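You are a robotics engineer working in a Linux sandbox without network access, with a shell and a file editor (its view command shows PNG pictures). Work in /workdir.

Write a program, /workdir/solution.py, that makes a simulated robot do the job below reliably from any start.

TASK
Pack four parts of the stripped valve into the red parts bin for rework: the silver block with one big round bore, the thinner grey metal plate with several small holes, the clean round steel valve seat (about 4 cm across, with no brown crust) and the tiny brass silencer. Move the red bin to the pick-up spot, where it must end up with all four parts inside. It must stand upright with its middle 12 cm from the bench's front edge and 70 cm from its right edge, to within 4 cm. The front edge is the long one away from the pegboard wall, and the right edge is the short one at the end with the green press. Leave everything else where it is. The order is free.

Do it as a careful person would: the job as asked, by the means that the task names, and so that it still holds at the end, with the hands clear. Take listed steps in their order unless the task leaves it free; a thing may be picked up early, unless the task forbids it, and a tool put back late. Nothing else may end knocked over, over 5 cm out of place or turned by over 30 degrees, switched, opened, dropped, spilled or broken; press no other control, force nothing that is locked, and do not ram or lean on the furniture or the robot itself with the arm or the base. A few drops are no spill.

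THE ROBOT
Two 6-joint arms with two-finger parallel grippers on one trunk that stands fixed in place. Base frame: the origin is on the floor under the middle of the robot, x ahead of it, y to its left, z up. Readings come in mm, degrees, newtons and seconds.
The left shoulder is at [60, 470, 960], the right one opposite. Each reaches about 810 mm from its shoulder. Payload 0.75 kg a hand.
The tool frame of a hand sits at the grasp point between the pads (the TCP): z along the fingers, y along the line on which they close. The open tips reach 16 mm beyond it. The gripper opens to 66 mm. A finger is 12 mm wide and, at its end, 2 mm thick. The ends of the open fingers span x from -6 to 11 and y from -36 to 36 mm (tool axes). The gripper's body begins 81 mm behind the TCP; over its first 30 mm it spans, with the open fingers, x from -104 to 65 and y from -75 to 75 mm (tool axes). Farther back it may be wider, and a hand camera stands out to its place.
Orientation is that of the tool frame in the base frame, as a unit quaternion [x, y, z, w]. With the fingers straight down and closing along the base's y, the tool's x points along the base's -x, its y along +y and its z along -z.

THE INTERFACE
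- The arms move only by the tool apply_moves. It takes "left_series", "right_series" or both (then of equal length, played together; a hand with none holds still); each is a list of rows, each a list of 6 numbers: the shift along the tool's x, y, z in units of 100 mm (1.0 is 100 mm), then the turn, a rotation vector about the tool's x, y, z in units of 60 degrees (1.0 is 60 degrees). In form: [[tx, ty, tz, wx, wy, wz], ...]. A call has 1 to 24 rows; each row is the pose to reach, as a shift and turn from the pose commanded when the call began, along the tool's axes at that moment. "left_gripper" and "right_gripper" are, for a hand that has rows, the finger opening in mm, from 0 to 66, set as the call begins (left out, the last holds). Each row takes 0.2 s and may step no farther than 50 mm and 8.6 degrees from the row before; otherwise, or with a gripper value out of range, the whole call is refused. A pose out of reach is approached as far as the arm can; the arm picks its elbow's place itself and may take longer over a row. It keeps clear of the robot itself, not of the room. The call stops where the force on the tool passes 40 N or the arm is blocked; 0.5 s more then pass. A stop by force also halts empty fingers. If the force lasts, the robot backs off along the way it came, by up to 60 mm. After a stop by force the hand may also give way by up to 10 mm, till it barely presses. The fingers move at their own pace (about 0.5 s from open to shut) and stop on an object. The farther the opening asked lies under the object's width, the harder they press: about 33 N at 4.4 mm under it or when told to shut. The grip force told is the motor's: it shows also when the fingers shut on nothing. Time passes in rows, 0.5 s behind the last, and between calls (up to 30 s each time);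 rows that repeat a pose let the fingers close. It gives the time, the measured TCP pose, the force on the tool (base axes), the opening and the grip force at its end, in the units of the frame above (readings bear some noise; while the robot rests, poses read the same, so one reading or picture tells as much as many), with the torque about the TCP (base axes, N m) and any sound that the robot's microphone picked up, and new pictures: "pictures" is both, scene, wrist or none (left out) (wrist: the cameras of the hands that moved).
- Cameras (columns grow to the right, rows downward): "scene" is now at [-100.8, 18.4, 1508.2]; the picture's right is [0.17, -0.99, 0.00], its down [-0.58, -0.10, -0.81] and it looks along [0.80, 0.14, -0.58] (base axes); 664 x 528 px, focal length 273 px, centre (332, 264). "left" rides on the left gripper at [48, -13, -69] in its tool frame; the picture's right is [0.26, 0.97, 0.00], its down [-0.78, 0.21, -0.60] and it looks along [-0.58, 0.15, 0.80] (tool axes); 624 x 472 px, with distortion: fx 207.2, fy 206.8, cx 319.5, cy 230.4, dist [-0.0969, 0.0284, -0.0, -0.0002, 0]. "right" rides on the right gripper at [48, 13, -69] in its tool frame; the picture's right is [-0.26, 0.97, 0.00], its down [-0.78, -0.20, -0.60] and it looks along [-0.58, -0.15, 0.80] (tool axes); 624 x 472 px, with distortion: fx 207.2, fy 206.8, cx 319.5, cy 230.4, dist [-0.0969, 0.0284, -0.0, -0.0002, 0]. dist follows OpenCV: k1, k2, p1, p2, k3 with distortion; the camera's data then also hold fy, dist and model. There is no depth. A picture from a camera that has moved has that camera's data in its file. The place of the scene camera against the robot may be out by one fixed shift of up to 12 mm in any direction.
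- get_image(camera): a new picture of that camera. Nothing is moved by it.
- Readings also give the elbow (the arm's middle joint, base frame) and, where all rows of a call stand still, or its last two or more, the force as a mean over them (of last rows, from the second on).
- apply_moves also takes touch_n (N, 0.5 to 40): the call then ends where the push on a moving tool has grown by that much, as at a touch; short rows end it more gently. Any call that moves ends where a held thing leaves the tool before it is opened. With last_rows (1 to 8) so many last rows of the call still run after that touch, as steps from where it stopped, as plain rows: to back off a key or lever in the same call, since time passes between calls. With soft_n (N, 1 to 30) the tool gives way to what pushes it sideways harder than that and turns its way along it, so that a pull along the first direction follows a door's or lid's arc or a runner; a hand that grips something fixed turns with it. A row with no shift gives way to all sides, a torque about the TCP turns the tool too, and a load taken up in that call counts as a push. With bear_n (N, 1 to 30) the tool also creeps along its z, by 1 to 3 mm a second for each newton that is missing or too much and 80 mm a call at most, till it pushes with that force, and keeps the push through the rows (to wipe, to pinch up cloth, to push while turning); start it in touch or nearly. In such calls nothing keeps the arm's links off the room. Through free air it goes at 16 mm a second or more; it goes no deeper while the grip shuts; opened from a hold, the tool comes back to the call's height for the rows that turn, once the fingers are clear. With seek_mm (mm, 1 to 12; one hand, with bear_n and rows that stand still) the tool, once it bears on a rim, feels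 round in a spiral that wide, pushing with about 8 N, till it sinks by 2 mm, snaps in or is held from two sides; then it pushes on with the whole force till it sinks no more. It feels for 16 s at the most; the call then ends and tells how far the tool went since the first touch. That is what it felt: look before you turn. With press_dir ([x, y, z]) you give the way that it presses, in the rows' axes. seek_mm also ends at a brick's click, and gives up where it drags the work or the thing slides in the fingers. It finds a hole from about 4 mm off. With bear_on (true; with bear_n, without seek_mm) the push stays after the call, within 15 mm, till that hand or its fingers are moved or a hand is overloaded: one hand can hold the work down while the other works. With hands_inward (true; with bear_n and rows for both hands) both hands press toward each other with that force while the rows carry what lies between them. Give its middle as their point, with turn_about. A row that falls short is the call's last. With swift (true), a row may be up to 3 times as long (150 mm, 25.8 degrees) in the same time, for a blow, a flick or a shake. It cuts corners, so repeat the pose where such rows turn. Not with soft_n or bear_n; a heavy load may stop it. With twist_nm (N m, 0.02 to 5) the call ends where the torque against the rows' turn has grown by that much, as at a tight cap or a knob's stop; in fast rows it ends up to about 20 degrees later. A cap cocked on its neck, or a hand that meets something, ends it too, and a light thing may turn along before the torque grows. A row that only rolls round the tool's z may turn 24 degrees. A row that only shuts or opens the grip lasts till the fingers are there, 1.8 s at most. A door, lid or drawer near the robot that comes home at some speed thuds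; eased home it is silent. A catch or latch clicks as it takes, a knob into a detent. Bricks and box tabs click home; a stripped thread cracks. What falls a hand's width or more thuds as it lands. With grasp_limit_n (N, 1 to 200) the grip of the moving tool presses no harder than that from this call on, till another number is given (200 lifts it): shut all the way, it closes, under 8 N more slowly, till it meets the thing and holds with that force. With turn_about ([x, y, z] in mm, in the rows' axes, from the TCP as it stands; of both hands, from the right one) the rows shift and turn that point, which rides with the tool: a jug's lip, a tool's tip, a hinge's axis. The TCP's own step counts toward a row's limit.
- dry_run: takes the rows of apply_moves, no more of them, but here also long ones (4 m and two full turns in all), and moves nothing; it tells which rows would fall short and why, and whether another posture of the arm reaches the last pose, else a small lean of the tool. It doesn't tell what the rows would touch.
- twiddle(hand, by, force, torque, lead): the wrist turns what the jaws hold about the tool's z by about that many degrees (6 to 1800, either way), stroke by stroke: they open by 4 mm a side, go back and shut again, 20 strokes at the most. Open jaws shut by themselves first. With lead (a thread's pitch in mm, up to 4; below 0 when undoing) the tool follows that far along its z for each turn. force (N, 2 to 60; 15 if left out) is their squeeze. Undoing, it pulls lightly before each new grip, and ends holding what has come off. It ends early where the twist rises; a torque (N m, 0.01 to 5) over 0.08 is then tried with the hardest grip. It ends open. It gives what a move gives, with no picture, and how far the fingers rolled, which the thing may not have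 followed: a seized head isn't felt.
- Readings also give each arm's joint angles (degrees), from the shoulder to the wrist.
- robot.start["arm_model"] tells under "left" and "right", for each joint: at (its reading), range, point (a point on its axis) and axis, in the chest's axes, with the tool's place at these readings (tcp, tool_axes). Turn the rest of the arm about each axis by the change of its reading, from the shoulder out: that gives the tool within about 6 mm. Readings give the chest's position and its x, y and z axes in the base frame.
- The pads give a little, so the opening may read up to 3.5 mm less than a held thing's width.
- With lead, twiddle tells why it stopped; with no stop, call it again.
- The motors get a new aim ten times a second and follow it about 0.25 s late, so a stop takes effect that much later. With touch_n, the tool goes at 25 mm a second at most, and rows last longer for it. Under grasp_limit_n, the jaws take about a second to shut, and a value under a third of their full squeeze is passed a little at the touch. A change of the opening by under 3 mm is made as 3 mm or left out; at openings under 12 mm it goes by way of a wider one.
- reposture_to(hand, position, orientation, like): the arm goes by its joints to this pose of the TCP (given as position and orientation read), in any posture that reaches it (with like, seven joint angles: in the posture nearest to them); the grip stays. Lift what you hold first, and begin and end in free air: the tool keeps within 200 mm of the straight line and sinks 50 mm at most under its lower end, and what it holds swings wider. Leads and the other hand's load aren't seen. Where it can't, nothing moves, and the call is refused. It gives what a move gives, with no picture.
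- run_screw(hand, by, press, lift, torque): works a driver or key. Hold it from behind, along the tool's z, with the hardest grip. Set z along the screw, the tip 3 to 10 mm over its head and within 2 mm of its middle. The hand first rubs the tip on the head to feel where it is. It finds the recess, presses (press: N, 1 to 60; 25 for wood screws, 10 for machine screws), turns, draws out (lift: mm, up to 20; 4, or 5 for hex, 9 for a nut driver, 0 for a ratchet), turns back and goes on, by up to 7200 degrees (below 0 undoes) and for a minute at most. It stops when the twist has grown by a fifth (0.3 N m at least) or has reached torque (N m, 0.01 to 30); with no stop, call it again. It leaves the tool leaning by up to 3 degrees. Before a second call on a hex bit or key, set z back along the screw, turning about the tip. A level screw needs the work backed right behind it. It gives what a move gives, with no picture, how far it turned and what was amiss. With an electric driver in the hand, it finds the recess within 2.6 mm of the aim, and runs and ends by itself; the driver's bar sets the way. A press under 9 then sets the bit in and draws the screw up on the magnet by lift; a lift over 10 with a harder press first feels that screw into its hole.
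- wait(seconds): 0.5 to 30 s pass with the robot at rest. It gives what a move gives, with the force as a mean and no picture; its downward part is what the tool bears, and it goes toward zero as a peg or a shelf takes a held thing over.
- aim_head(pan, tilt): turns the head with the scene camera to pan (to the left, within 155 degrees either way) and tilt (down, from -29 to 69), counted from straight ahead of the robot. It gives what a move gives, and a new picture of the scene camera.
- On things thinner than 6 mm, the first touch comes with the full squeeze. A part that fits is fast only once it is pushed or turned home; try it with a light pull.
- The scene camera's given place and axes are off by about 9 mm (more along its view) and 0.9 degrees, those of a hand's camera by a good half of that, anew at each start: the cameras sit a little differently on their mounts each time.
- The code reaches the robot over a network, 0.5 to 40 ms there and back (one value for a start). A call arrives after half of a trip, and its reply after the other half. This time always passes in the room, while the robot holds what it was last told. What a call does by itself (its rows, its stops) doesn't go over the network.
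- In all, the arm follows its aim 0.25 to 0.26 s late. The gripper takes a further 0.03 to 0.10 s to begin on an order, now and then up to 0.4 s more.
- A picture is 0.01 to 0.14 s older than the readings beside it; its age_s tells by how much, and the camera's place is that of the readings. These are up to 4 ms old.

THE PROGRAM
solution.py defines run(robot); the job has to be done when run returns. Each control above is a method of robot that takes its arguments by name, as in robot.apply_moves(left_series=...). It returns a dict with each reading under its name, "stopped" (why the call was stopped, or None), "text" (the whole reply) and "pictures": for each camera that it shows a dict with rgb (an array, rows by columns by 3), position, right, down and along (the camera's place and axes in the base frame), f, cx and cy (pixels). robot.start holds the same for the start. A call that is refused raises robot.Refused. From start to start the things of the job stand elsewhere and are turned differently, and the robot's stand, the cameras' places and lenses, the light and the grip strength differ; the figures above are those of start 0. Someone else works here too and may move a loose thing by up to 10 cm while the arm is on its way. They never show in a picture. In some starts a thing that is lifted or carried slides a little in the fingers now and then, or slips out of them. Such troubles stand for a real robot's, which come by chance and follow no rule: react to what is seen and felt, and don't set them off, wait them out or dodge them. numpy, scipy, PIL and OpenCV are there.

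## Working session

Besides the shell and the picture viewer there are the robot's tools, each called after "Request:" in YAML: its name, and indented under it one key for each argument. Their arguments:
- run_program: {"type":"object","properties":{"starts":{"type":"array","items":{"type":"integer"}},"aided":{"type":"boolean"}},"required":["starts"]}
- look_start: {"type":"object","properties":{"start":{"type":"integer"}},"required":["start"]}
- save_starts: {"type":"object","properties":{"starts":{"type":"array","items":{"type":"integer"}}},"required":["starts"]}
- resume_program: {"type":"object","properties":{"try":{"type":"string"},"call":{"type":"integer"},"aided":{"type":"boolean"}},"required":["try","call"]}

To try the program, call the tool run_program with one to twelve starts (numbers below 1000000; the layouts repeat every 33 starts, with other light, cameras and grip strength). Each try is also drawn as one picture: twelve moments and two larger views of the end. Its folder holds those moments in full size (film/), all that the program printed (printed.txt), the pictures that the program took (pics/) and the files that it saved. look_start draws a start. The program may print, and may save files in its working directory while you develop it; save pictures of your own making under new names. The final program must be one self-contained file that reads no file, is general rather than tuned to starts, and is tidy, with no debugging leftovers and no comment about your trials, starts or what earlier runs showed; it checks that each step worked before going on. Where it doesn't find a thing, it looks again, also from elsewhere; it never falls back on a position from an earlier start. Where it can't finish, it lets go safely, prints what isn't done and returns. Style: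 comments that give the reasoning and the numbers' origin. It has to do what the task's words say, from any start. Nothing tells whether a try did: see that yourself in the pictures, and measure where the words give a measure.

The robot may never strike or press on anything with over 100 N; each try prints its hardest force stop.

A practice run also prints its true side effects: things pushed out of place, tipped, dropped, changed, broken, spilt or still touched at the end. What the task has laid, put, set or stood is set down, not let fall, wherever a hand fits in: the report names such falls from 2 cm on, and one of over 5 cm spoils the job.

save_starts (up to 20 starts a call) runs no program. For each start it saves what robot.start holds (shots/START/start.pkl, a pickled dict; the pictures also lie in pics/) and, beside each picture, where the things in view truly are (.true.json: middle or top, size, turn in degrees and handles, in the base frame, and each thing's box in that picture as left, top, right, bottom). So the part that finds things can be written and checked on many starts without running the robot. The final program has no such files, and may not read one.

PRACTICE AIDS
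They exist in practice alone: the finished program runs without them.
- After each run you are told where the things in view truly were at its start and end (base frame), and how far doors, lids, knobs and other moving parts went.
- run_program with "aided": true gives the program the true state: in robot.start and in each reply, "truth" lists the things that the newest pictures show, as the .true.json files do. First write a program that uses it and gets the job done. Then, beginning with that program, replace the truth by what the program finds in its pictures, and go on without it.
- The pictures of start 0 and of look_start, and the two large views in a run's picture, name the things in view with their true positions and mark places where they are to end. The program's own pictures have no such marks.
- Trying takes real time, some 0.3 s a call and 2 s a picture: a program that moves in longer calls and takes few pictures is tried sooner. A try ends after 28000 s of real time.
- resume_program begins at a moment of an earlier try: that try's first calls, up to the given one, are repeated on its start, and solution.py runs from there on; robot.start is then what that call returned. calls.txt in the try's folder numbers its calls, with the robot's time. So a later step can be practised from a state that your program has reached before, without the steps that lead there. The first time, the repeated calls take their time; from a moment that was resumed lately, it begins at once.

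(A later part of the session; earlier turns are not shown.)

View /workdir/v/a.png

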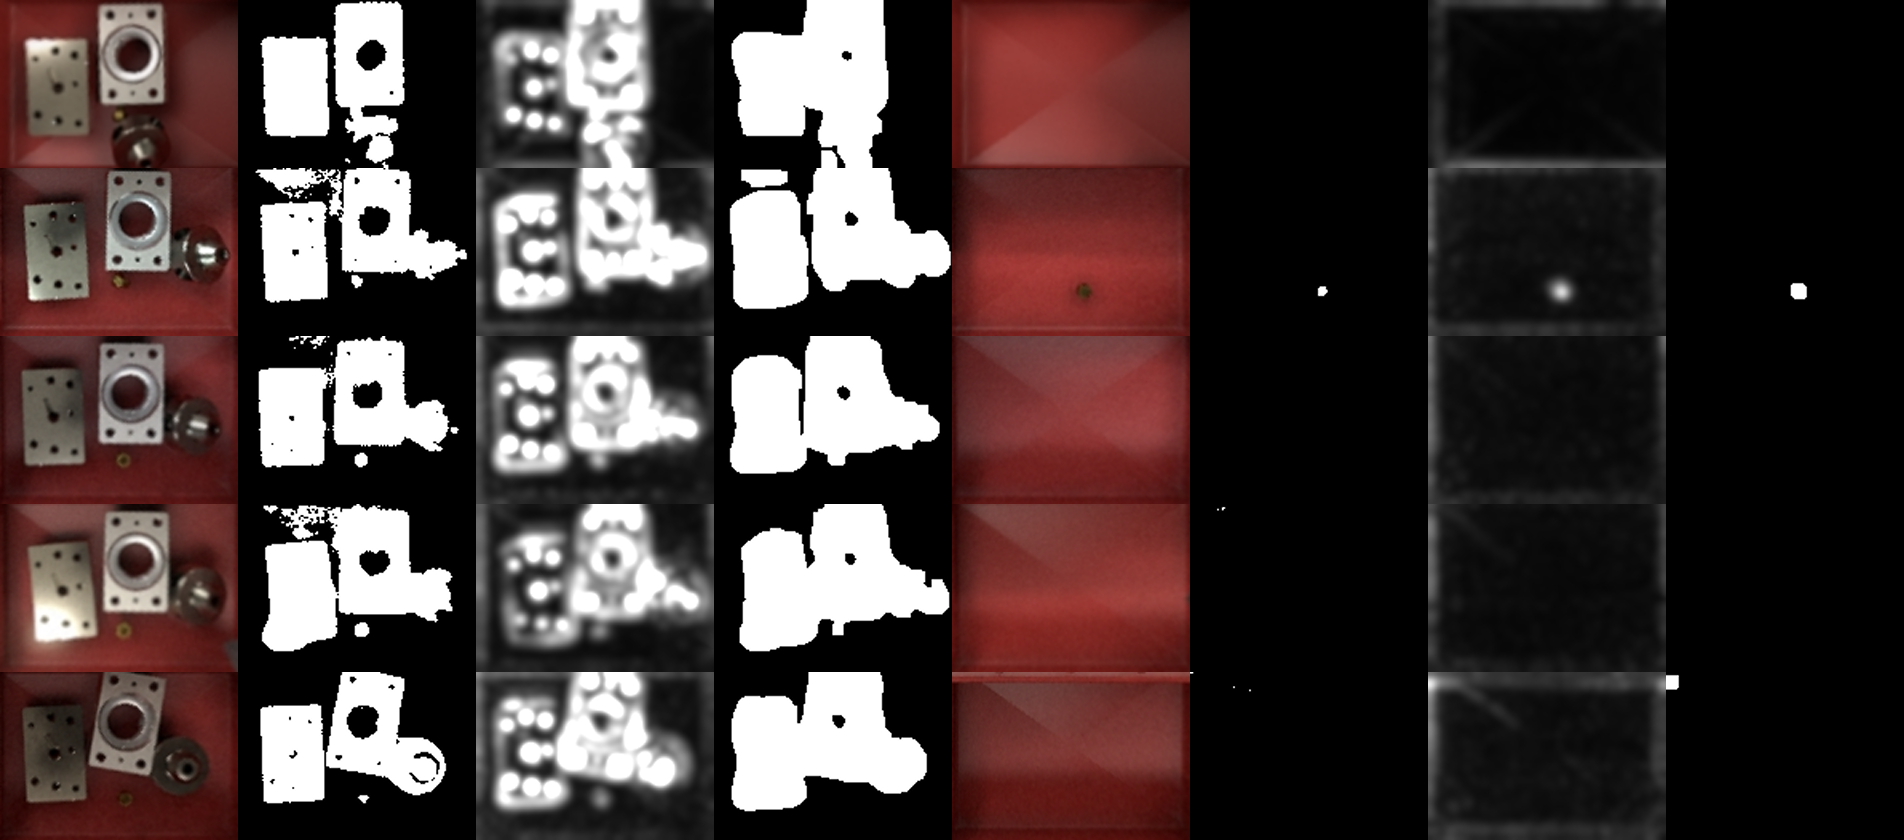

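```bash
cd /workdir/dev; wc -l src/*.py; cat src/a_base.py src/b_view.py src/c_shape.py
```

```text
   67 src/a_base.py
   80 src/b_view.py
   89 src/c_shape.py
  275 src/d_things.py
   37 src/e_hand.py
   69 src/f_bench.py
  228 src/g_arm.py
   95 src/h_plan.py
  501 src/i_job.py
 1441 total
"""Pack the block, the plate, the seat and the silencer into the red bin, at the pick-up spot.

The head camera measures the bench's edges and finds the bin; the hands' cameras find the parts.
Loaded, the bin is too heavy to carry by one wall, so it is moved while it is empty and filled
where it is to stay. Only the right hand reaches that spot: the left one stands its parts in the
middle of the bench for it. Everything is looked at again just before it is touched, and after any
trouble the job goes on from what is then to be seen.

Lengths are in mm and angles in degrees, in the base frame where nothing else is said.
A pose is (x, y, z of the thing's underside, yaw).
"""
from collections import namedtuple
from copy import copy, deepcopy
from functools import lru_cache
from itertools import product

import cv2
import numpy as np
from scipy import ndimage, optimize
from scipy.spatial.transform import Rotation

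BENCH_Z = 880.0     # the bench top over the floor, which is the base frame's z = 0
X, Y, Z = np.eye(3)


class Trouble(Exception):
    """A step did not work; the job looks afresh and takes it up again."""


def turn(rotvec):
    return Rotation.from_rotvec(np.asarray(rotvec, float), degrees=True).as_matrix()


def unit(vectors):
    return vectors / np.maximum(np.linalg.norm(vectors, axis=-1, keepdims=True), 1e-9)


def heading(degrees):
    return np.array([np.cos(np.radians(degrees)), np.sin(np.radians(degrees)), 0.0])


def bearing(vector):
    return np.degrees(np.arctan2(vector[1], vector[0]))


def wrap(degrees, period=360):
    return (degrees + period / 2) % period - period / 2


def apart(a, b):
    """Distance between two places as seen from above."""
    return np.hypot(a[0] - b[0], a[1] - b[1])


def grid(*axes):
    return np.array(list(product(*axes)), float)


def placed(points, pose):
    """Where points of a thing lie when it stands at pose."""
    return np.asarray(points, float) @ turn(Z * pose[3]).T + pose[:3]


def within(points, pose):
    """The reverse of placed."""
    return (np.asarray(points, float) - pose[:3]) @ turn(Z * pose[3])


# ------------------------------------------------------------------ pictures

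class View:
    """A picture, its camera, and three ways of seeing its colours.

    log: logarithms of red, green and blue, in which a step doesn't depend on the light.
    tones: brightness and greenness. Bare metal is a little greener than the lilac bench even
      where it is just as bright, and a shadow is not; times 5 that counts like a plain step.
    red: 1 on the bin's plastic, 0 on anything grey, and a half where the two mix evenly.
    """

    def __init__(self, picture):
        rgb = picture["rgb"].astype(np.float32)
        self.log = np.log(rgb + 12)
        green = cv2.GaussianBlur(self.log[..., 1] - self.log[..., ::2].mean(2), (0, 0), 0.8)
        self.tones = np.dstack([self.log.mean(2), 5 * green])
        self.red = np.clip(((rgb[..., 0] - rgb[..., 1]) / (rgb[..., 0] + rgb[..., 1] + 25) - 0.11) / 0.12, 0, 1)
        self.warmth = np.median((self.log[..., 0] - self.log[..., 2])[self.red < 0.1])     # the colour cast
        self.place = np.array(picture["position"], float)
        self.axes = Rotation.from_matrix(np.c_[picture["right"], picture["down"], picture["along"]]).as_matrix()
        self.focal = np.array([picture["f"], picture.get("fy", picture["f"])])
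        self.centre = np.array([picture["cx"], picture["cy"]]) - 0.5    # arrays count from a pixel's middle
        self.k1, self.k2 = picture.get("dist", (0, 0))[:2]

    def moved(self, shift, rotvec=(0, 0, 0)):
        """The same picture with the camera shifted and turned along its own axes."""
        other = copy(self)
        other.place, other.axes = self.place + self.axes @ shift, self.axes @ turn(rotvec)
        return other

    def tilted(self, rotation, pivot):
        """The same picture with the camera turned about a point."""
        other = copy(self)
        other.place, other.axes = pivot + rotation @ (self.place - pivot), rotation @ self.axes
        return other

    def stretch(self, xy):
        r2 = (xy ** 2).sum(-1, keepdims=True)
        return 1 + self.k1 * r2 + self.k2 * r2 ** 2

    def project(self, points):
        seen = (np.asarray(points, float) - self.place) @ self.axes
        xy = seen[..., :2] / np.maximum(seen[..., 2:], 1e-3)
        return np.clip(xy * self.stretch(xy) * self.focal + self.centre, -1e4, 1e4)

    def on_level(self, pixels, z=BENCH_Z):
        """Where the rays through these pixels meet the height z."""
        xy = seen = (np.asarray(pixels, float) - self.centre) / self.focal
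        for _ in range(8):
            xy = seen / self.stretch(xy)
        rays = np.concatenate([xy, np.ones_like(xy[..., :1])], -1) @ self.axes.T
        return self.place + rays * (z - self.place[2]) / rays[..., 2:]

    def sample(self, image, points):
        """The image at a rows x columns array of points; NaN where they are out of sight."""
        uv = self.project(points).astype(np.float32)
        return cv2.remap(image, uv[..., 0], uv[..., 1], cv2.INTER_LINEAR, borderValue=(np.nan,) * 4)

    def hide(self, points):
        """Blank out what lies behind the convex body with these corners."""
        mask = np.zeros(self.red.shape, np.uint8)
        cv2.fillConvexPoly(mask, cv2.convexHull(np.rint(self.project(points)).astype(np.int32)), 1)
        mask = cv2.dilate(mask, np.ones((5, 5))) > 0
        self.log[mask] = self.tones[mask] = self.red[mask] = np.nan


def sheet(middle, reach, step, z):
    """A level square of points round middle; rows run along x and columns along y."""
    steps = np.arange(-reach, reach + step / 2, step)
    x, y = np.meshgrid(middle[0] + steps, middle[1] + steps, indexing="ij")
    return np.dstack([x, y, np.full_like(x, z)])


def blur(image, sigma):
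    """Gaussian blur that leaves out the NaNs."""
    known = np.isfinite(image).astype(np.float32)
    weight = cv2.GaussianBlur(known, (0, 0), sigma)
    return cv2.GaussianBlur(np.nan_to_num(image), (0, 0), sigma) / np.maximum(weight, 1e-6)


# ------------------------------------------------------------------ outlines

class Shape:
    """Outlines on a thing: points, outward normals, room on the inside, and if that is darker."""
    slack = 0.0     # how far the true edges may lie from the outlines

    def __init__(self, *outlines):
        self.points, self.normals, self.room, self.dark = (np.concatenate(c) for c in zip(*outlines))

    def at(self, eye, poses):
        """The points and their normals for each of the poses."""
        rotations = turn(poses[:, 3:] * Z).transpose(0, 2, 1)
        return self.points @ rotations + poses[:, None, :3], self.normals @ rotations

    def match(self, view, poses, gap):
        """For each pose, 0..1: how plainly the picture steps across the outlines, gap mm to each side."""
        points, normals = self.at(view.place, poses)
        across = np.minimum(max(gap, self.slack), self.room)[:, None] * normals
        step = view.sample(view.tones, points + across) - view.sample(view.tones, points - across)
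        step = np.where(self.dark, step[..., 0], np.hypot(step[..., 0], step[..., 1]))
        return np.nan_to_num(step / (np.abs(step) + 0.2)).mean(1)    # saturates, so no glint decides alone

    def best(self, view, poses, gap):
        scores = self.match(view, poses, gap)
        return poses[scores.argmax()], scores.max()

    def refine(self, view, pose, twist=1.0):
        """Climb to the best pose near by. The thing's size in the picture gives its distance."""
        ray = placed(self.points.mean(0), pose) - view.place
        pixel = np.linalg.norm(ray) / view.focal[0]
        moves = grid(*[(0, -1, 1)] * 4) @ np.array([[1, 0, 0, 0], [0, 1, 0, 0], [*ray / 35, 0], [0, 0, 0, 2 * twist]])
        for size, gap in ((1.2, 2.5), (0.6, 1.5), (0.3, 1.0), (0.1, 1.0)):
            for _ in range(6):
                before = pose
                pose, _ = self.best(view, pose + size * moves, gap * pixel)
                if np.array_equal(pose, before):
                    break
        return pose

    def certainty(self, view, pose):
        """0..1: the edges are sharp, there is metal inside them, and the holes are dark."""
        (points,), (normals,) = self.at(view.place, pose[None])
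        gap = max(1.6 * np.linalg.norm(pose[:3] - view.place) / view.focal[0], 1.5, self.slack)

        def step(offsets):
            return np.subtract(*view.sample(view.tones, np.array([points + offsets, points - offsets])))

        across, along = (np.linalg.norm(step(gap * way), axis=1) for way in (normals, np.cross(Z, normals)))
        sharp = (across > 2 * along + 0.06)[~self.dark]
        darker, less_green = step(5 * normals).T    # outside against inside
        metal = ((less_green < -0.07) | (darker < -0.08))[~self.dark]   # a glint is white, but brighter than the bench
        holes = (step(np.minimum(2 * gap, self.room)[:, None] * normals)[:, 0] > 0.12)[self.dark]
        return np.mean([signs.mean() for signs in (sharp, metal, holes) if len(signs)])


class Ball(Shape):
    """The silhouette of something that is roughly round from every side."""
    slack = 3.5

    def __init__(self, radius):
        super().__init__(circle(0, 0, radius, radius, 36, False))
        self.radius = radius

    def at(self, eye, poses):
        middles = poses[:, None, :3] + self.radius * Z
        normals = unit(np.cross(middles - eye, self.normals))
        return middles + self.radius * normals, normals


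def outline(points, normals, room, dark):
    return points, normals, np.full(len(points), room), np.full(len(points), dark)


def circle(x, y, z, radius, count, dark):
    normals = np.array([heading(a) for a in np.arange(count) * 360 / count])
    return outline([x, y, z] + radius * normals, normals, radius, dark)


def line(start, end, normal, count, dark):
    points = np.linspace(start, end, 2 * count + 1)[1::2]
    return outline(points, np.tile(normal, (count, 1)), np.inf, dark)


def rectangle(width, length, z, dark):
    w, l = width / 2, length / 2
    return ([line((s * w, -l, z), (s * w, l, z), s * X, 10, dark) for s in (-1, 1)]
            + [line((-w, s * l, z), (w, s * l, z), s * Y, 7, dark) for s in (-1, 1)])
```

```bash
cd /workdir/dev; cat src/d_things.py src/e_hand.py
```

```text
# ------------------------------------------------------------------ the parts

# Sizes in mm, measured in close pictures. A part's own x is the way the fingers close on it.
# look: its outlines from above; size: width, length, height;
# tips: how high over its underside the fingertips go for the grip.
Part = namedtuple("Part", "name look size tips round", defaults=[False])
PLATE = Part("plate", Shape(*rectangle(38, 61, 16, False), *[circle(x, y, 16, 2.4, 3, True) for x, y in (
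    (-13, -17), (-14, 18.3), (0, -21.3), (0, 0), (-1, 23.7), (12.6, -23.4), (11, 1.5), (11.4, 20.7))]),
             (38, 61, 17), 6)
BLOCK = Part("block", Shape(*rectangle(38, 60, 29, False), circle(0, 0, 14, 9, 12, True),
                            *[circle(x, y, 29, 3, 6, True) for x in (-12.5, 12.5) for y in (-24, 24)]),
             (38, 60, 29), 13)
SEAT = Part("seat", Shape(circle(0, 0, 25, 18, 28, False), circle(0, 0, 38, 3, 10, True)), (36, 36, 39), 12, True)
# After a fall the seat rests at any of five tilts, but it is 35 to 43 mm across whichever way it is taken.
TILTED_SEAT = Part("seat", Ball(18.5), (38, 38, 38), 12, True)
SILENCER = Part("silencer", None, (9, 9, 11), 0, True)
PARTS = (SILENCER, PLATE, BLOCK, SEAT)      # low before high, so that the fingers stay above what is packed

Sighting = namedtuple("Sighting", "part pose certainty", defaults=[0])
PLAIN = 0.78    # seen from above, the right part's certainty is about 0.95 and any other thing's under 0.75


def toppled(part):
    """The ways in which a part may lie after a fall, known by their outline alone."""
    if part is SEAT:
        return [TILTED_SEAT]
    sizes = [(*sorted(set(part.size) - {height}), height) for height in part.size] if part.look else []
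    return [Part(part.name, Shape(*rectangle(*size, False)), size, max(size[2] - 16, 6)) for size in sizes]


def corners(size):
    return grid([-0.5, 0.5], [-0.5, 0.5], [0, 1]) * size


def box_gap(points, pose, size):
    """How far points stay beside or above a box (negative: inside it)."""
    local = within(points, pose)
    out = np.abs(local[..., :2]) - np.array(size[:2]) / 2
    beside = np.linalg.norm(np.maximum(out, 0), axis=-1) + np.minimum(out.max(-1), 0)
    return np.maximum(beside, local[..., 2] - size[2])


def part_gap(points, part, pose):
    """The same for a part."""
    if not part.round:
        return box_gap(points, pose, part.size)
    offsets = points - pose[:3]
    return np.maximum(np.linalg.norm(offsets[..., :2], axis=-1) - part.size[0] / 2, offsets[..., 2] - part.size[2])


def peaks(image, points, window, floor):
    """The points at the image's local maxima, strongest first."""
    image = np.nan_to_num(image)
    top = (image == ndimage.maximum_filter(image, window)) & (image > floor)
    return points[top][np.argsort(-image[top])]


def fit_part(view, part, near, reach):
    """Sighting of a part at the pose within reach of a place, or of its last pose, that fits best."""
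    look, place = part.look, np.r_[near[:3], 0]
    wide, fine, close = np.arange(-reach, reach + 1, 4), np.arange(-reach, reach + 1, 1.5), np.arange(-4, 5, 2)
    if look.slack:      # so rough an outline doesn't tell the distance, so the height is taken as given
        pose = look.best(view, place + grid(fine, fine, [0], [0]), 2)[0]
        return Sighting(part, pose, look.certainty(view, pose))
    if part.round:      # with no yaw to search, the grid can be fine enough to hit the seat's small hole
        poses = [look.best(view, place + grid(fine, fine, [-5, 0, 5], [0]), 2)[0]]
    else:
        rough = look.best(view, place + grid(wide, wide, [0], range(0, 360, 15)), 4.5)[0]
        poses = [look.best(view, rough + grid(close, close, [0], range(0, 360, 5)), 2.5)[0]]
        if len(near) > 3:   # a close, slanting view needs the fine grid too, and a known yaw allows it
            poses.append(look.best(view, near + grid(fine, fine, [-4, 0, 4], [-4, 0, 4]), 2.5)[0])
    poses = [look.refine(view, pose, twist=0 if part.round else 1) for pose in poses]
    return max((Sighting(part, pose, look.certainty(view, pose)) for pose in poses), key=lambda seen: seen.certainty)


def coloured_share(view, part, pose):
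    """Share of a part's top that isn't bare metal: a whole valve's red cap, an old seat's brown crust."""
    top = placed(sheet((0, 0), 13, 1, part.size[2] * 0.7), pose)
    r, _, b = np.moveaxis(view.sample(view.log, top), -1, 0)
    return np.mean(r - b - view.warmth > 0.45)


def metal_parts(view, middle, reach, fallen=()):
    """Sightings of the block, the plate and the seat within reach of a place.

    Only a part that is known to have fallen is also looked for toppled.
    """
    points = sheet(middle, reach + 20, 2, BENCH_Z + 20)
    bright, green = np.moveaxis(view.sample(view.tones, points), -1, 0)
    metal = green - bright / 2      # each part is greenish or dark over some 25 mm about its middle
    spots = peaks((blur(metal, 5) - blur(metal, 15)) * np.isfinite(metal), points, 15, 0.05)[:10]
    found = []
    for kinds in (PLATE, BLOCK, SEAT), [kind for part in fallen for kind in toppled(part)]:
        taken = [seen.pose for seen in found]
        for spot in spots:
            if apart(spot, middle) < reach + 20 and all(apart(spot, pose) > 35 for pose in taken):
                fits = [fit_part(view, kind, view.on_level(view.project(spot), BENCH_Z + kind.size[2]) - kind.size[2] * Z, 16)
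                        for kind in kinds]
                fits = [seen for seen in fits if seen.certainty > PLAIN and abs(seen.pose[2] - BENCH_Z) < 20
                        and coloured_share(view, seen.part, seen.pose) < 0.15]
                found += sorted(fits, key=lambda seen: seen.certainty)[-1:]
    return found


def bench_tone(view, middle):
    """Brightness and greenness of the bench round a place; most of what is there is bench."""
    tones = view.sample(view.tones, sheet(middle, 150, 5, BENCH_Z))
    return np.median(tones[tones[..., 0] >= np.nanpercentile(tones[..., 0], 40)], axis=0)


def brass_speck(view, middle, reach, level=BENCH_Z):
    """Sighting of the yellowest speck of the silencer's size that stands alone, or None.

    The brass on the whole valves is as yellow, but it has metal and edges round it, not smooth bench or bin.
    """
    height = level + SILENCER.size[2] / 2 + 0.5
    points = sheet(middle, reach + 20, 1, height)
    _, g, b = np.moveaxis(view.sample(view.log, points), -1, 0)
    bench, specks = bench_tone(view, middle), []
    # From close by the hand casts deep shadows with edges, and a glint on the rim may leave only the middle yellow.
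    close = view.place[2] - level < 170
    for spot in peaks((blur(g - b, 2) - blur(g - b, 9)) * np.isfinite(g), points, 13, 0.04)[:40]:
        near = sheet(spot, 16, 0.5, height)
        radius = np.linalg.norm(near - spot, axis=-1)
        _, g, b = np.moveaxis(view.sample(view.log, near), -1, 0)
        ring = (radius > 10) & (radius < 16) & np.isfinite(g)
        if apart(spot, middle) > reach or ring.sum() < 500 or np.isnan(g[radius < 4]).any():
            continue
        bright, green = np.moveaxis(view.sample(view.tones, near) - bench, -1, 0)
        smooth = (np.hypot(*np.gradient(blur(bright, 2), 0.5)) < 0.04) & (bright > -0.8)
        ground = (close | smooth) & (green < 0.12) | (view.sample(view.red, near) > 0.5)
        yellow = np.nan_to_num(g - b - np.median((g - b)[ring]))
        islands, _ = ndimage.label(ndimage.binary_fill_holes(yellow > 0.4 * np.percentile(yellow[radius < 5], 85)))
        speck = islands == np.bincount(islands[radius < 3], minlength=2)[1:].argmax() + 1
        if (ground[ring].mean() > 0.68 and (12 if close else 25) < speck.sum() / 4 < 200 and radius[speck].max() < 15
                and yellow[speck].mean() > 0.14):
            specks.append(Sighting(SILENCER, np.r_[near[speck].mean(0)[:2], level, 0], yellow[speck].mean()))
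    return max(specks, key=lambda speck: speck.certainty - apart(speck.pose, middle) / 1000, default=None)


def clutter_gap(view, middle, known, bench):
    """A function that tells how far points stay from unnamed things that stand round a place.

    Whatever is much darker than the bench or of another colour counts, save paper (brighter)
    and the known (pose, size) boxes. It is taken to be 50 mm high, as the whole valves are.
    """
    points = sheet(middle, 130, 2, BENCH_Z)
    bright, green = np.moveaxis(np.nan_to_num(view.sample(view.tones, points) - bench_tone(view, middle)), -1, 0)
    busy = ((bright < -0.9) | ((np.abs(green) > 0.15) & (bright < -0.1))).astype(np.uint8)
    busy[bench.measure(points)[..., 0] < 20] = 0     # the floor shows beyond the front edge
    for pose, size in known:
        seen = view.on_level(view.project(placed(corners(np.add(size, (10, 10, 3))), pose)))
        cv2.fillConvexPoly(busy, cv2.convexHull(((seen - points[0, 0])[:, 1::-1] / 2).astype(np.int32)), 0)
    busy = cv2.morphologyEx(busy, cv2.MORPH_OPEN, np.ones((3, 3)))
    busy[0, 0] = 1      # a distance needs something to be measured from
    gap = 2 * (ndimage.distance_transform_edt(1 - busy) - ndimage.distance_transform_edt(busy))

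    def gap_of(places):
        cells = ((places - points[0, 0])[:, :2] / 2).T
        return np.maximum(ndimage.map_coordinates(gap, cells, order=1, cval=99), places[:, 2] - BENCH_Z - 50)

    return gap_of


# ------------------------------------------------------------------ the bin

# The bin's outside, from fits of its silhouette: 80 mm high and a little wider at the top.
# Its own y runs along its length; the low front wall with the white label is at -y.
RIM, LIP, FLOOR = 80.0, 45.0, 4.0
BIN_SIZE = (125, 170, RIM)
BIN_SIDE = np.array([[56, -78, 0], [56, 81, 0], [61, 84, RIM], [61, -81, RIM], [59, -80.5, LIP]])
BIN_POST = np.vstack([BIN_SIDE[3:], [[50, -80.5, LIP], [50, -81, RIM]]])    # a flange beside the low front
BIN_FACES = ([face * [side, 1, 1] for face in (BIN_SIDE, BIN_POST) for side in (-1, 1)]
             + [np.vstack([BIN_SIDE[edge], BIN_SIDE[edge[::-1]] * [-1, 1, 1]]) for edge in ([0, 1], [1, 2], [4, 0])])
BIN_LABEL = np.array([[45, -78, 6], [45, -80, 36], [-45, -80, 36], [-45, -78, 6]])


def wall_gap(points):
    """How far points in the bin's own frame stay inside or above its walls."""
    x, y, z = np.moveaxis(points, -1, 0)
    back = np.where(z > 60, 70, 78)     # a stacking ledge juts in high on the back wall
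    return np.minimum(np.maximum(np.minimum(55 + 0.04 * z - np.abs(x), back - y), z - RIM),
                      np.maximum(y + 76 + 0.1 * z, z - LIP))


def bin_patch(eye, pose, points, tilt=np.eye(3), pivot=0):
    """Which of a sheet of points look red from eye, if the bin stands at pose."""
    step = points[1, 0, 0] - points[0, 0, 0]
    patch = np.zeros(points.shape[:2], np.uint8)
    label = [(BIN_LABEL, 0)] if within(eye, pose)[1] < -95 else []
    for face, red in [(face, 1) for face in BIN_FACES] + label:
        rays = (placed(face, pose) - pivot) @ tilt + pivot - eye
        cells = (eye + rays * (points[0, 0, 2] - eye[2]) / np.minimum(rays[:, 2:], -5) - points[0, 0]) / step
        cv2.fillPoly(patch, [np.rint(cells[:, 1::-1] * 16).astype(np.int32)], red, shift=4)
    return patch.astype(np.float32)


BinFit = namedtuple("BinFit", "pose misfit tilt")


def fit_bin(view, pose, pivot=None, trust=0.0):
    """Gauss-Newton on the blurred difference between the bin's patch and the red that is seen.

    A hand is tilted by some degrees against its reading. The bin is big enough to show that,
    so with a pivot (the TCP) the hand's true tilt and the bin's height are fitted too.
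    A close view may show only two of the walls; with trust, the given place holds in what is left open.
    """
    points = sheet(view.on_level(view.project(pose[:3] + Z * RIM * 0.7), BENCH_Z + RIM), 170, 0.7, BENCH_Z + RIM)
    seen = view.sample(view.red, points)

    def patch(x):
        return bin_patch(view.place, x[:4], points, turn([x[4], x[5], 0]), 0 if pivot is None else pivot)

    def difference(x, sigma):
        return cv2.GaussianBlur(np.nan_to_num(patch(x) - seen), (0, 0), sigma)[::3, ::3].ravel()

    x, read = np.r_[pose, 0, 0], np.r_[pose[:2], BENCH_Z, pose[3], 0, 0]
    pull = np.diag([trust, trust, 0.3, 0, 0.1, 0.1] if pivot is not None else [0, 0, 1e5, 0, 1e5, 1e5])
    for sigma in (6, 6, 4, 3, 2, 2, 1.5, 1.5):
        slopes = np.array([(difference(x + d, sigma) - difference(x - d, sigma)) / (2 * d.sum())
                           for d in np.diag([1.5, 1.5, 2, 1, 0.7, 0.7])], float)
        x = x - np.linalg.solve(slopes @ slopes.T + pull + 1e-3 * np.eye(6),
                                slopes @ difference(x, sigma) + pull @ (x - read))
    border = (cv2.morphologyEx(patch(x), cv2.MORPH_GRADIENT, np.ones((21, 21))) > 0) & np.isfinite(seen)
    misfit = np.abs(patch(x) - seen)[border].mean() if border.sum() > 2500 else 1.0
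    return BinFit(x[:4], misfit, turn([x[4], x[5], 0]))


def find_bin(view, middle, reach, pivot=None):
    """Fit the bin to the largest red patch within reach of a place; None if it doesn't fit."""
    points = sheet(middle, reach + 200, 4, BENCH_Z)
    votes = np.nan_to_num(2 * view.sample(view.red, points) - 1)
    spot = points.reshape(-1, 3)[cv2.GaussianBlur(np.maximum(votes, 0), (0, 0), 12).argmax()]
    spot = view.on_level(view.project(spot), BENCH_Z + RIM / 2) - Z * RIM / 2
    trials = []
    for yaw in range(0, 360, 15):
        patch = bin_patch(view.place, np.r_[spot, yaw], sheet(spot, 240, 4, BENCH_Z))
        cover = cv2.filter2D(votes, -1, patch, borderType=cv2.BORDER_CONSTANT)
        trials.append((cover.max(), np.r_[points.reshape(-1, 3)[cover.argmax()], yaw]))
    rough = max(trials, key=lambda trial: trial[0])[1]
    fits = [fit_bin(view, rough + [0, 0, 0, yaw], pivot) for yaw in (0, 90, 180, 270)]
    # Front and back look much alike, so it takes a clearly better fit to turn a known bin round.
    best = min(fits, key=lambda fit: fit.misfit + 0.01 * (len(middle) > 3 and abs(wrap(fit.pose[3] - middle[3])) > 60))
    return best if best.misfit < 0.2 else None


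def seen_in_bin(view, bin_pose, known):
    """A part's Sighting (in the bin's frame, as known is) if it is there, near where it was put."""
    pose = np.r_[placed(known.pose[:3], bin_pose), known.pose[3] + bin_pose[3]]
    if known.part is SILENCER:
        seen = brass_speck(view, pose, 45, pose[2])
    else:
        seen = known.part.look and fit_part(view, known.part, pose, 12)
        top = seen and placed(sheet((0, 0), seen.part.size[0] / 2 - 4, 2, seen.part.size[2]), seen.pose)
        if not seen or np.mean(view.sample(view.red, top) < 0.5) < 0.5 or seen.certainty < 0.55:
            return None
    return seen and seen._replace(pose=np.r_[within(seen.pose[:3], bin_pose)[:2], FLOOR, seen.pose[3] - bin_pose[3]])


def stray_in_bin(view, bin_pose, part, packed):
    """Sighting (in the bin's frame) of whatever else covers the red floor, as the box round it."""
    if part is SILENCER:
        return next(filter(None, (seen_in_bin(view, bin_pose, Sighting(part, np.array([x, y, FLOOR, 0])))
                                  for x in (-25, 25) for y in (-50, 0, 50))), None)
    view = deepcopy(view)
    for other, pose, _ in packed:
        view.hide(placed(placed(corners(np.add(other.size, 2)), pose), bin_pose))
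    floor = sheet((0, 0), 74, 1, FLOOR + 20)[22:-22]
    islands, _ = ndimage.label(ndimage.binary_opening(view.sample(view.red, placed(floor, bin_pose)) < 0.8, np.ones((7, 7))))
    covered = islands == np.bincount(islands.ravel(), minlength=2)[1:].argmax() + 1
    if covered.sum() < 200:     # the smallest face of any part has 650 square mm, but steel mirrors the red
        return None
    (x, y), (width, length), yaw = cv2.minAreaRect(floor[covered][:, :2].astype(np.float32))
    return Sighting(Part(part.name, None, (width, length, 38), 0), np.array([x, y, FLOOR, yaw]))

# ------------------------------------------------------------------ the hand

TIP = 16.0      # the fingertips lie this far beyond the TCP
PAD_X = 2.0     # and their middle this far along the tool's x
CLEAR_Z = BENCH_Z + 150     # with the TCP this high, hand and load pass over the bin and the valves


@lru_cache
def hand_points(opening):
    """Points round the hand, in the tool frame.

    Each finger widens like a pyramid from its 12 x 2 mm tip (measured in pictures);
    then come the camera and the gripper's body, as the robot's data give them.
    """
    fingers = [[x, side * (opening / 2 + y), TIP - h] for side in (-1, 1) for h in np.arange(0, 72, 5.9)
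               for x in np.linspace(-3.5 - 0.32 * h, 8 + 0.45 * h, 5) for y in (0, 2 + 0.46 * h)]
    body = grid(np.linspace(-104, 65, 9), np.linspace(-75, 75, 8), [-81])
    return np.vstack([fingers, grid([40, 66], [-22, 0, 22], [-63]), body])


def finger_outline(side, opening):
    """Corners of a finger as its own camera sees it: far edge, tip, near edge, then the root."""
    points = np.array([[-10.8, 2.5, -25], [-2.3, 0, 0], [7.3, 0, 0], [7.3, 1.6, 0], [11.7, 10.2, -20],
                       [14, 30, -50], [5, 90, -90], [-25, 5, -70], [-25, 5, -110]])
    return (points + [0, opening / 2, TIP]) * [1, side, 1]


def fingertip_shape(opening, eye):
    """The three edges of each fingertip that stand dark against the bench."""
    edges = []
    for side in (-1, 1):
        for start, end in finger_outline(side, opening)[[[0, 1], [1, 2], [3, 4]]]:
            normal = side * np.cross(end - start, start - eye)
            edges.append(line(start, end, normal / np.linalg.norm(normal), 10, True))
    return Shape(*edges)
```

```bash
cd /workdir/dev; cat src/f_bench.py src/g_arm.py
```

```text
# ------------------------------------------------------------------ the bench

def find_edge(view, start, end, inward, nearest, farthest, contrast, swing, gap=4):
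    """The strongest straight step up in brightness, nearest..farthest mm inward of a line.

    Its ends may swing by so many mm. Gives its ends, and its pixels to a fraction of a pixel.
    """
    offsets = np.arange(nearest - swing - gap, farthest + swing + gap + 1.0)
    points = np.linspace(start, end, 70)[:, None] + offsets[:, None] * inward
    grey = view.sample(view.tones, points)[..., 0]
    votes = np.tanh(np.nan_to_num(np.roll(grey, -gap, 1) - np.roll(grey, gap, 1)) / contrast)
    slants = np.rint(np.outer(np.arange(-swing, swing + 1), np.linspace(-1, 1, 70))).astype(int)
    lines = slants[:, None] + np.arange(swing + gap, len(offsets) - swing - gap)[:, None]
    lines = lines.reshape(-1, 70)
    columns = lines[votes[np.arange(70), lines].sum(1).argmax()]
    found = []
    for row, column in enumerate(columns):
        rise = np.diff(grey[row, column - gap:column + gap + 1])
        if rise.sum() > contrast / 2:
            middles = points[row, column - gap:column + gap] + inward / 2
            found.append(np.average(middles, axis=0, weights=np.maximum(rise, 0) ** 2))
    return points[0, columns[0]], points[-1, columns[-1]], view.project(np.reshape(found, (-1, 3)))


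class Bench:
    """The bench's front and right edges, and the head camera's true seat on its mount.

    That camera is off by about a degree, which is 40 mm at the far right edge. But the edges
    must come out in the same place however the head is turned, and that tells the error.
    """

    def __init__(self, front_views, corner_views):
        lower, upper, right = [], [], []
        for view in corner_views + front_views:
            # From the floor inward come the top's front face, then the still brighter top itself.
            start, end, pixels = find_edge(view, (0, 550, BENCH_Z), (0, -850, BENCH_Z), X, 100, 430, 0.3, 60)
            lower.append((view, pixels))
            start, end, pixels = find_edge(view, start, end, X, 10, 40, 0.06, 6)
            upper.append((view, pixels))
            if view in corner_views:
                right.append((view, find_edge(view, end + 5 * X, end + 450 * X, Y, -450, 100, 0.2, 25, 8)[2]))

        def spans(x, edge, z, direction):
            return np.concatenate([v.moved(x[:3], x[3:6]).on_level(pixels, z) @ direction for v, pixels in edge])

        def errors(x):
            front, side, yaw, thickness = x[6:]
            return np.concatenate([spans(x, lower, BENCH_Z - thickness, heading(yaw)) - front,
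                                   spans(x, upper, BENCH_Z, heading(yaw)) - front,
                                   (spans(x, right, BENCH_Z, heading(yaw + 90)) - side) / 2, x[:3] / 9])

        if min(sum(len(pixels) for _, pixels in edge) for edge in (upper, right)) < 40:
            raise Trouble("the bench's edges are not in sight")
        x = np.zeros(6)
        x = np.r_[x, np.median(spans(x, upper, BENCH_Z, X)), np.median(spans(x, right, BENCH_Z, Y)), 0, 35]
        x = optimize.least_squares(errors, x, loss="cauchy", f_scale=0.7).x
        self.mount = x[:3], x[3:6]
        # The right edge is seen at a flat angle and comes out one pixel too near, which is 8 mm there.
        self.corner = np.r_[turn(Z * x[8])[:2, :2] @ (x[6:8] - [0, 8]), BENCH_Z, x[8]]
        self.goal = self.at(120, 700)       # the pick-up spot, as the task gives it

    def at(self, from_front, from_right):
        return placed([from_front, from_right, 0], self.corner)

    def measure(self, points):
        """Distances from the front edge and from the right edge."""
        return within(points, self.corner)[..., :2]


# ------------------------------------------------------------------ the arms

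def attitude(yaw, lean=(0, 0, 0)):
    """Tool axes with the fingers down and the camera looking toward yaw, then turned by lean."""
    return turn(lean) @ turn(Z * yaw) @ np.diag([-1.0, 1, -1])


def yaw_and_lean(axes):
    """The reverse of attitude."""
    hinge = np.cross(-Z, axes[:, 2])
    lean = hinge * np.degrees(np.arccos(min(-axes[2, 2], 1))) / max(np.linalg.norm(hinge), 1e-9)
    return bearing(turn(-lean) @ -axes[:, 0]), lean


def toward(direction, degrees):
    """The lean that swings the fingertips toward a bearing."""
    return degrees * heading(direction - 90)


class Link:
    """The robot with its newest readings."""

    def __init__(self, robot):
        self.robot, self.readings = robot, dict(robot.start)

    def call(self, control, **arguments):
        try:
            reply = getattr(self.robot, control)(**arguments)
        except self.robot.Refused as refusal:
            raise Trouble(f"{control} was refused: {refusal}")
        self.readings.update(reply)
        return reply


class Arm:
    # Lengths from robot.start["arm_model"]: the upper arm runs 300 mm up and 60 mm forward.
    UPPER, CRANK, FOREARM, HAND = np.hypot(300, 60), np.degrees(np.arctan2(60, 300)), 300.0, 199.7
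    # Shoulder to wrist. The arm is straight at 606 mm, but from 590 mm on the elbow's friction alone
    # reads as the 40 N at which a move is stopped.
    EASY_SPAN, FULL_SPAN = 580.0, 586.0
    # Friction leaves each joint up to this many degrees behind its command (measured by moving
    # to and fro), which is some 10 mm at the TCP. Commands are given that much ahead.
    SLACK = np.array([0.17, 0.9, 0.5, 0.1, 0.3, 0.2])

    def __init__(self, link, side):
        self.link, self.side = link, side
        self.shoulder = np.array([60.0, 470.0 if side == "left" else -470.0, 960.0])
        self.lead = np.zeros(6)         # how far each joint's command is thought to be ahead, within SLACK
        self.camera_shift, self.camera_fit = np.zeros(3), 0.5

    def reading(self, name):
        return self.link.readings[f"{self.side}_{name}"]

    @property
    def place(self):
        return np.array(self.reading("position"), float)

    @property
    def axes(self):
        return Rotation.from_quat(self.reading("orientation")).as_matrix()

    @property
    def opening(self):
        return self.reading("grip_width")

    def forward(self, joints):
        swing, shoulder, elbow = joints[:3]
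        upper = turn(Z * swing) @ turn(Y * (shoulder + self.CRANK))
        fore = turn(Z * swing) @ turn(Y * (shoulder + elbow))
        axes = fore @ Rotation.from_euler("ZYZ", joints[3:], degrees=True).as_matrix()
        return self.shoulder + self.UPPER * upper[:, 2] + self.FOREARM * fore[:, 2] + self.HAND * axes[:, 2], axes

    def wrist(self, place, axes):
        return place - self.HAND * axes[:, 2] - self.shoulder

    def inverse(self, place, axes):
        wrist = self.wrist(place, axes)
        a, b, span = self.UPPER, self.FOREARM, min(np.linalg.norm(wrist), 605)
        slant = np.degrees(np.arctan2(np.hypot(*wrist[:2]), wrist[2]))
        shoulder = slant - np.degrees(np.arccos((a * a + span * span - b * b) / (2 * a * span))) - self.CRANK
        elbow = 180 - np.degrees(np.arccos((a * a + b * b - span * span) / (2 * a * b))) + self.CRANK
        fore = turn(Z * bearing(wrist)) @ turn(Y * (shoulder + elbow))
        return np.r_[bearing(wrist), shoulder, elbow, Rotation.from_matrix(fore.T @ axes).as_euler("ZYZ", True)]

    def reaches(self, place, axes):
        """Within reach with some to spare, clear of the wrist's stops (175 degrees) and of its dead point."""
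        if not 200 < np.linalg.norm(self.wrist(place, axes)) < self.EASY_SPAN:
            return False
        pitch, roll = self.inverse(place, axes)[4:]
        return 15 < pitch < 120 and abs(roll) < 165

    def outward(self, place):
        return bearing(place[:3] - self.shoulder)

    def drawn_in(self, place, axes):
        """The place, or where that is out of reach the nearest at its height."""
        wrist = self.wrist(place, axes)
        excess = np.hypot(*wrist[:2]) - np.sqrt(self.FULL_SPAN ** 2 - wrist[2] ** 2)
        return place - max(excess, 0) * heading(bearing(wrist))

    def send(self, rows, **options):
        stopped = self.link.call("apply_moves", pictures="none", **options,
                                 **{f"{self.side}_series": np.array(rows, float).tolist()})["stopped"]
        if stopped:
            self.lead = np.zeros(6)     # a stop sets the command back to where the tool is
            raise Trouble(stopped)

    def glide(self, place, axes, stride):
        """One straight move, stride mm to a row, with each joint's friction made up for."""
        ends = []
        for p, a in ((self.place, self.axes), (place, axes)):
            yaw, lean = yaw_and_lean(a)
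            ends.append(np.r_[p, self.outward(p) + wrap(yaw - self.outward(p)), lean])   # never past the roll's stop
        change = ends[1] - ends[0]
        count = int(max(np.linalg.norm(change[:3]) / stride, np.linalg.norm(change[3:]) / 7)) + 1
        joints = self.inverse(self.place, self.axes)
        commands = [joints + self.lead]
        for point in np.linspace(*ends, count + 1)[1:]:
            a = attitude(point[3], point[4:])
            before, joints = joints, self.inverse(self.drawn_in(point[:3], a), a)
            self.lead = np.clip(self.lead + 15 * (joints - before), -self.SLACK, self.SLACK)
            # A row may step 50 mm and 8.6 degrees at the most.
            (p0, a0), (p1, a1) = self.forward(commands[-1]), self.forward(joints + self.lead)
            angle = np.degrees(Rotation.from_matrix(a0.T @ a1).magnitude())
            rows = int(max(np.linalg.norm(p1 - p0) / (1.15 * stride), angle / 8)) + 1
            commands += list(np.linspace(commands[-1], joints + self.lead, rows + 1)[1:])
        poses = [self.forward(command) for command in commands + commands[-1:]]
        for first in range(1, len(poses), 24):
            origin, frame = poses[first - 1]
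            self.send([np.r_[(p - origin) @ frame / 100, Rotation.from_matrix(frame.T @ a).as_rotvec(True) / 60]
                       for p, a in poses[first:first + 24]])

    def move(self, place, axes=None, to_within=8.0, stride=35):
        """Go straight to a pose, and close in on it up to three more times."""
        axes = self.axes if axes is None else axes
        place = self.drawn_in(np.asarray(place, float), axes)
        if self.place[2] - place[2] > 40:   # a long descent may end 10 mm off, a short one doesn't
            self.glide(place + (self.place - place) * 20 / (self.place[2] - place[2]), axes, stride)
        for _ in range(4):
            self.glide(place, axes, stride)
            if np.linalg.norm(self.place - place) < to_within:
                break

    def rise(self):
        if self.place[2] < CLEAR_Z - 10:
            self.move(np.r_[self.place[:2], CLEAR_Z], to_within=15, stride=20)

    def travel(self, place, axes, to_within=8.0):
        """Up to a height at which nothing is in the way, across, and down."""
        if apart(place, self.place) > 30 or np.abs(axes - self.axes).max() > 0.15:
            self.rise()
            if place[2] < CLEAR_Z - 10:
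                self.move(np.r_[place[:2], CLEAR_Z], axes, to_within=15)
        self.move(place, axes, to_within)

    def push(self):
        """The shoulder's downward torque in N m; friction alone gives up to 3.

        Along the arm the force reading jumps by 30 N with the elbow's friction. That has no lever here.
        """
        wrist = self.wrist(self.place, self.axes)
        return np.cross(wrist / 1000, self.reading("force")) @ heading(bearing(wrist) - 90)

    def creep(self, place, axes, beyond=0.0):
        """Feel down to place, or that much beyond it; gives how far short of it the tool ends.

        At a touch the tool stays behind its steps while the shoulder pushes, by then with some 10 N.
        """
        way = (place - self.place) / np.linalg.norm(place - self.place)
        end, behind = place + beyond * way, 0.0
        for _ in range(50):
            left, before = (end - self.place) @ way, self.place
            step = min(left, 5)
            if left < 1.5:
                break
            ahead = end - (left - step) * way
            if behind > 0 or np.linalg.norm(ahead - before - step * way) < 1.5:     # no steering against a touch
                ahead = before + step * way
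            self.glide(ahead, axes, 8)
            gain = max((self.place - before) @ way, 0)
            behind = behind + step - gain if gain < step / 2 else 0.0
            if behind > 3 and self.push() > 5 or behind > 22:
                self.send([np.r_[-min(behind, 8) * way @ self.axes / 100, 0, 0, 0]])    # ease off the push
                break
        return (place - self.place) @ way

    def grip(self, opening):
        self.send(np.zeros((3, 6)), **{f"{self.side}_gripper": float(min(opening, 66))})
        return self.opening

    def park(self):
        """Out to the arm's own side, 270 mm over the bench and out of the head's view."""
        out = np.sign(self.shoulder[1])
        self.travel(np.array([200, 680 * out, 1150.0]), attitude(50 * out), to_within=30)

    def viewpoint(self, target, distance):
        """The pose that has target straight beyond the fingers, leaning no more than the reach asks."""
        for degrees in range(0, 61, 4):
            axes = attitude(self.outward(target), toward(self.outward(target), degrees))
            place = target[:3] - distance * axes[:, 2]
            if np.linalg.norm(self.wrist(place, axes)) < self.EASY_SPAN:
                break
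        return np.r_[place[:2], max(place[2], CLEAR_Z)], axes

    def look(self):
        """A view from the camera's true place, with the fingers blanked out."""
        view = View(self.link.call("get_image", camera=self.side)["pictures"][self.side])
        if self.opening > 60 and self.camera_fit < 0.8:
            self.calibrate(view.moved(np.zeros(3)))
        view = view.moved(self.camera_shift)
        for side in (-1, 1):
            view.hide(finger_outline(side, self.opening) @ self.axes.T + self.place)
        return view

    def calibrate(self, view):
        """Place the camera so that the fingertips lie where it shows them; the plainest view counts.

        Its given place is off by up to 15 mm. After this, a thing's offset from the fingertips
        comes out right however far the hand itself is from its reading.
        """
        view.place, view.axes = (view.place - self.place) @ self.axes, self.axes.T @ view.axes
        tips, span = fingertip_shape(self.opening, view.place), np.arange(-18, 19, 2)
        pose = tips.refine(view, tips.best(view, grid(span, span, span, [0]), 2)[0], twist=0)
        fit = tips.match(view, pose[None], 0.7)[0]
        if fit > self.camera_fit:
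            self.camera_shift, self.camera_fit = -pose[:3] @ view.axes, fit
```

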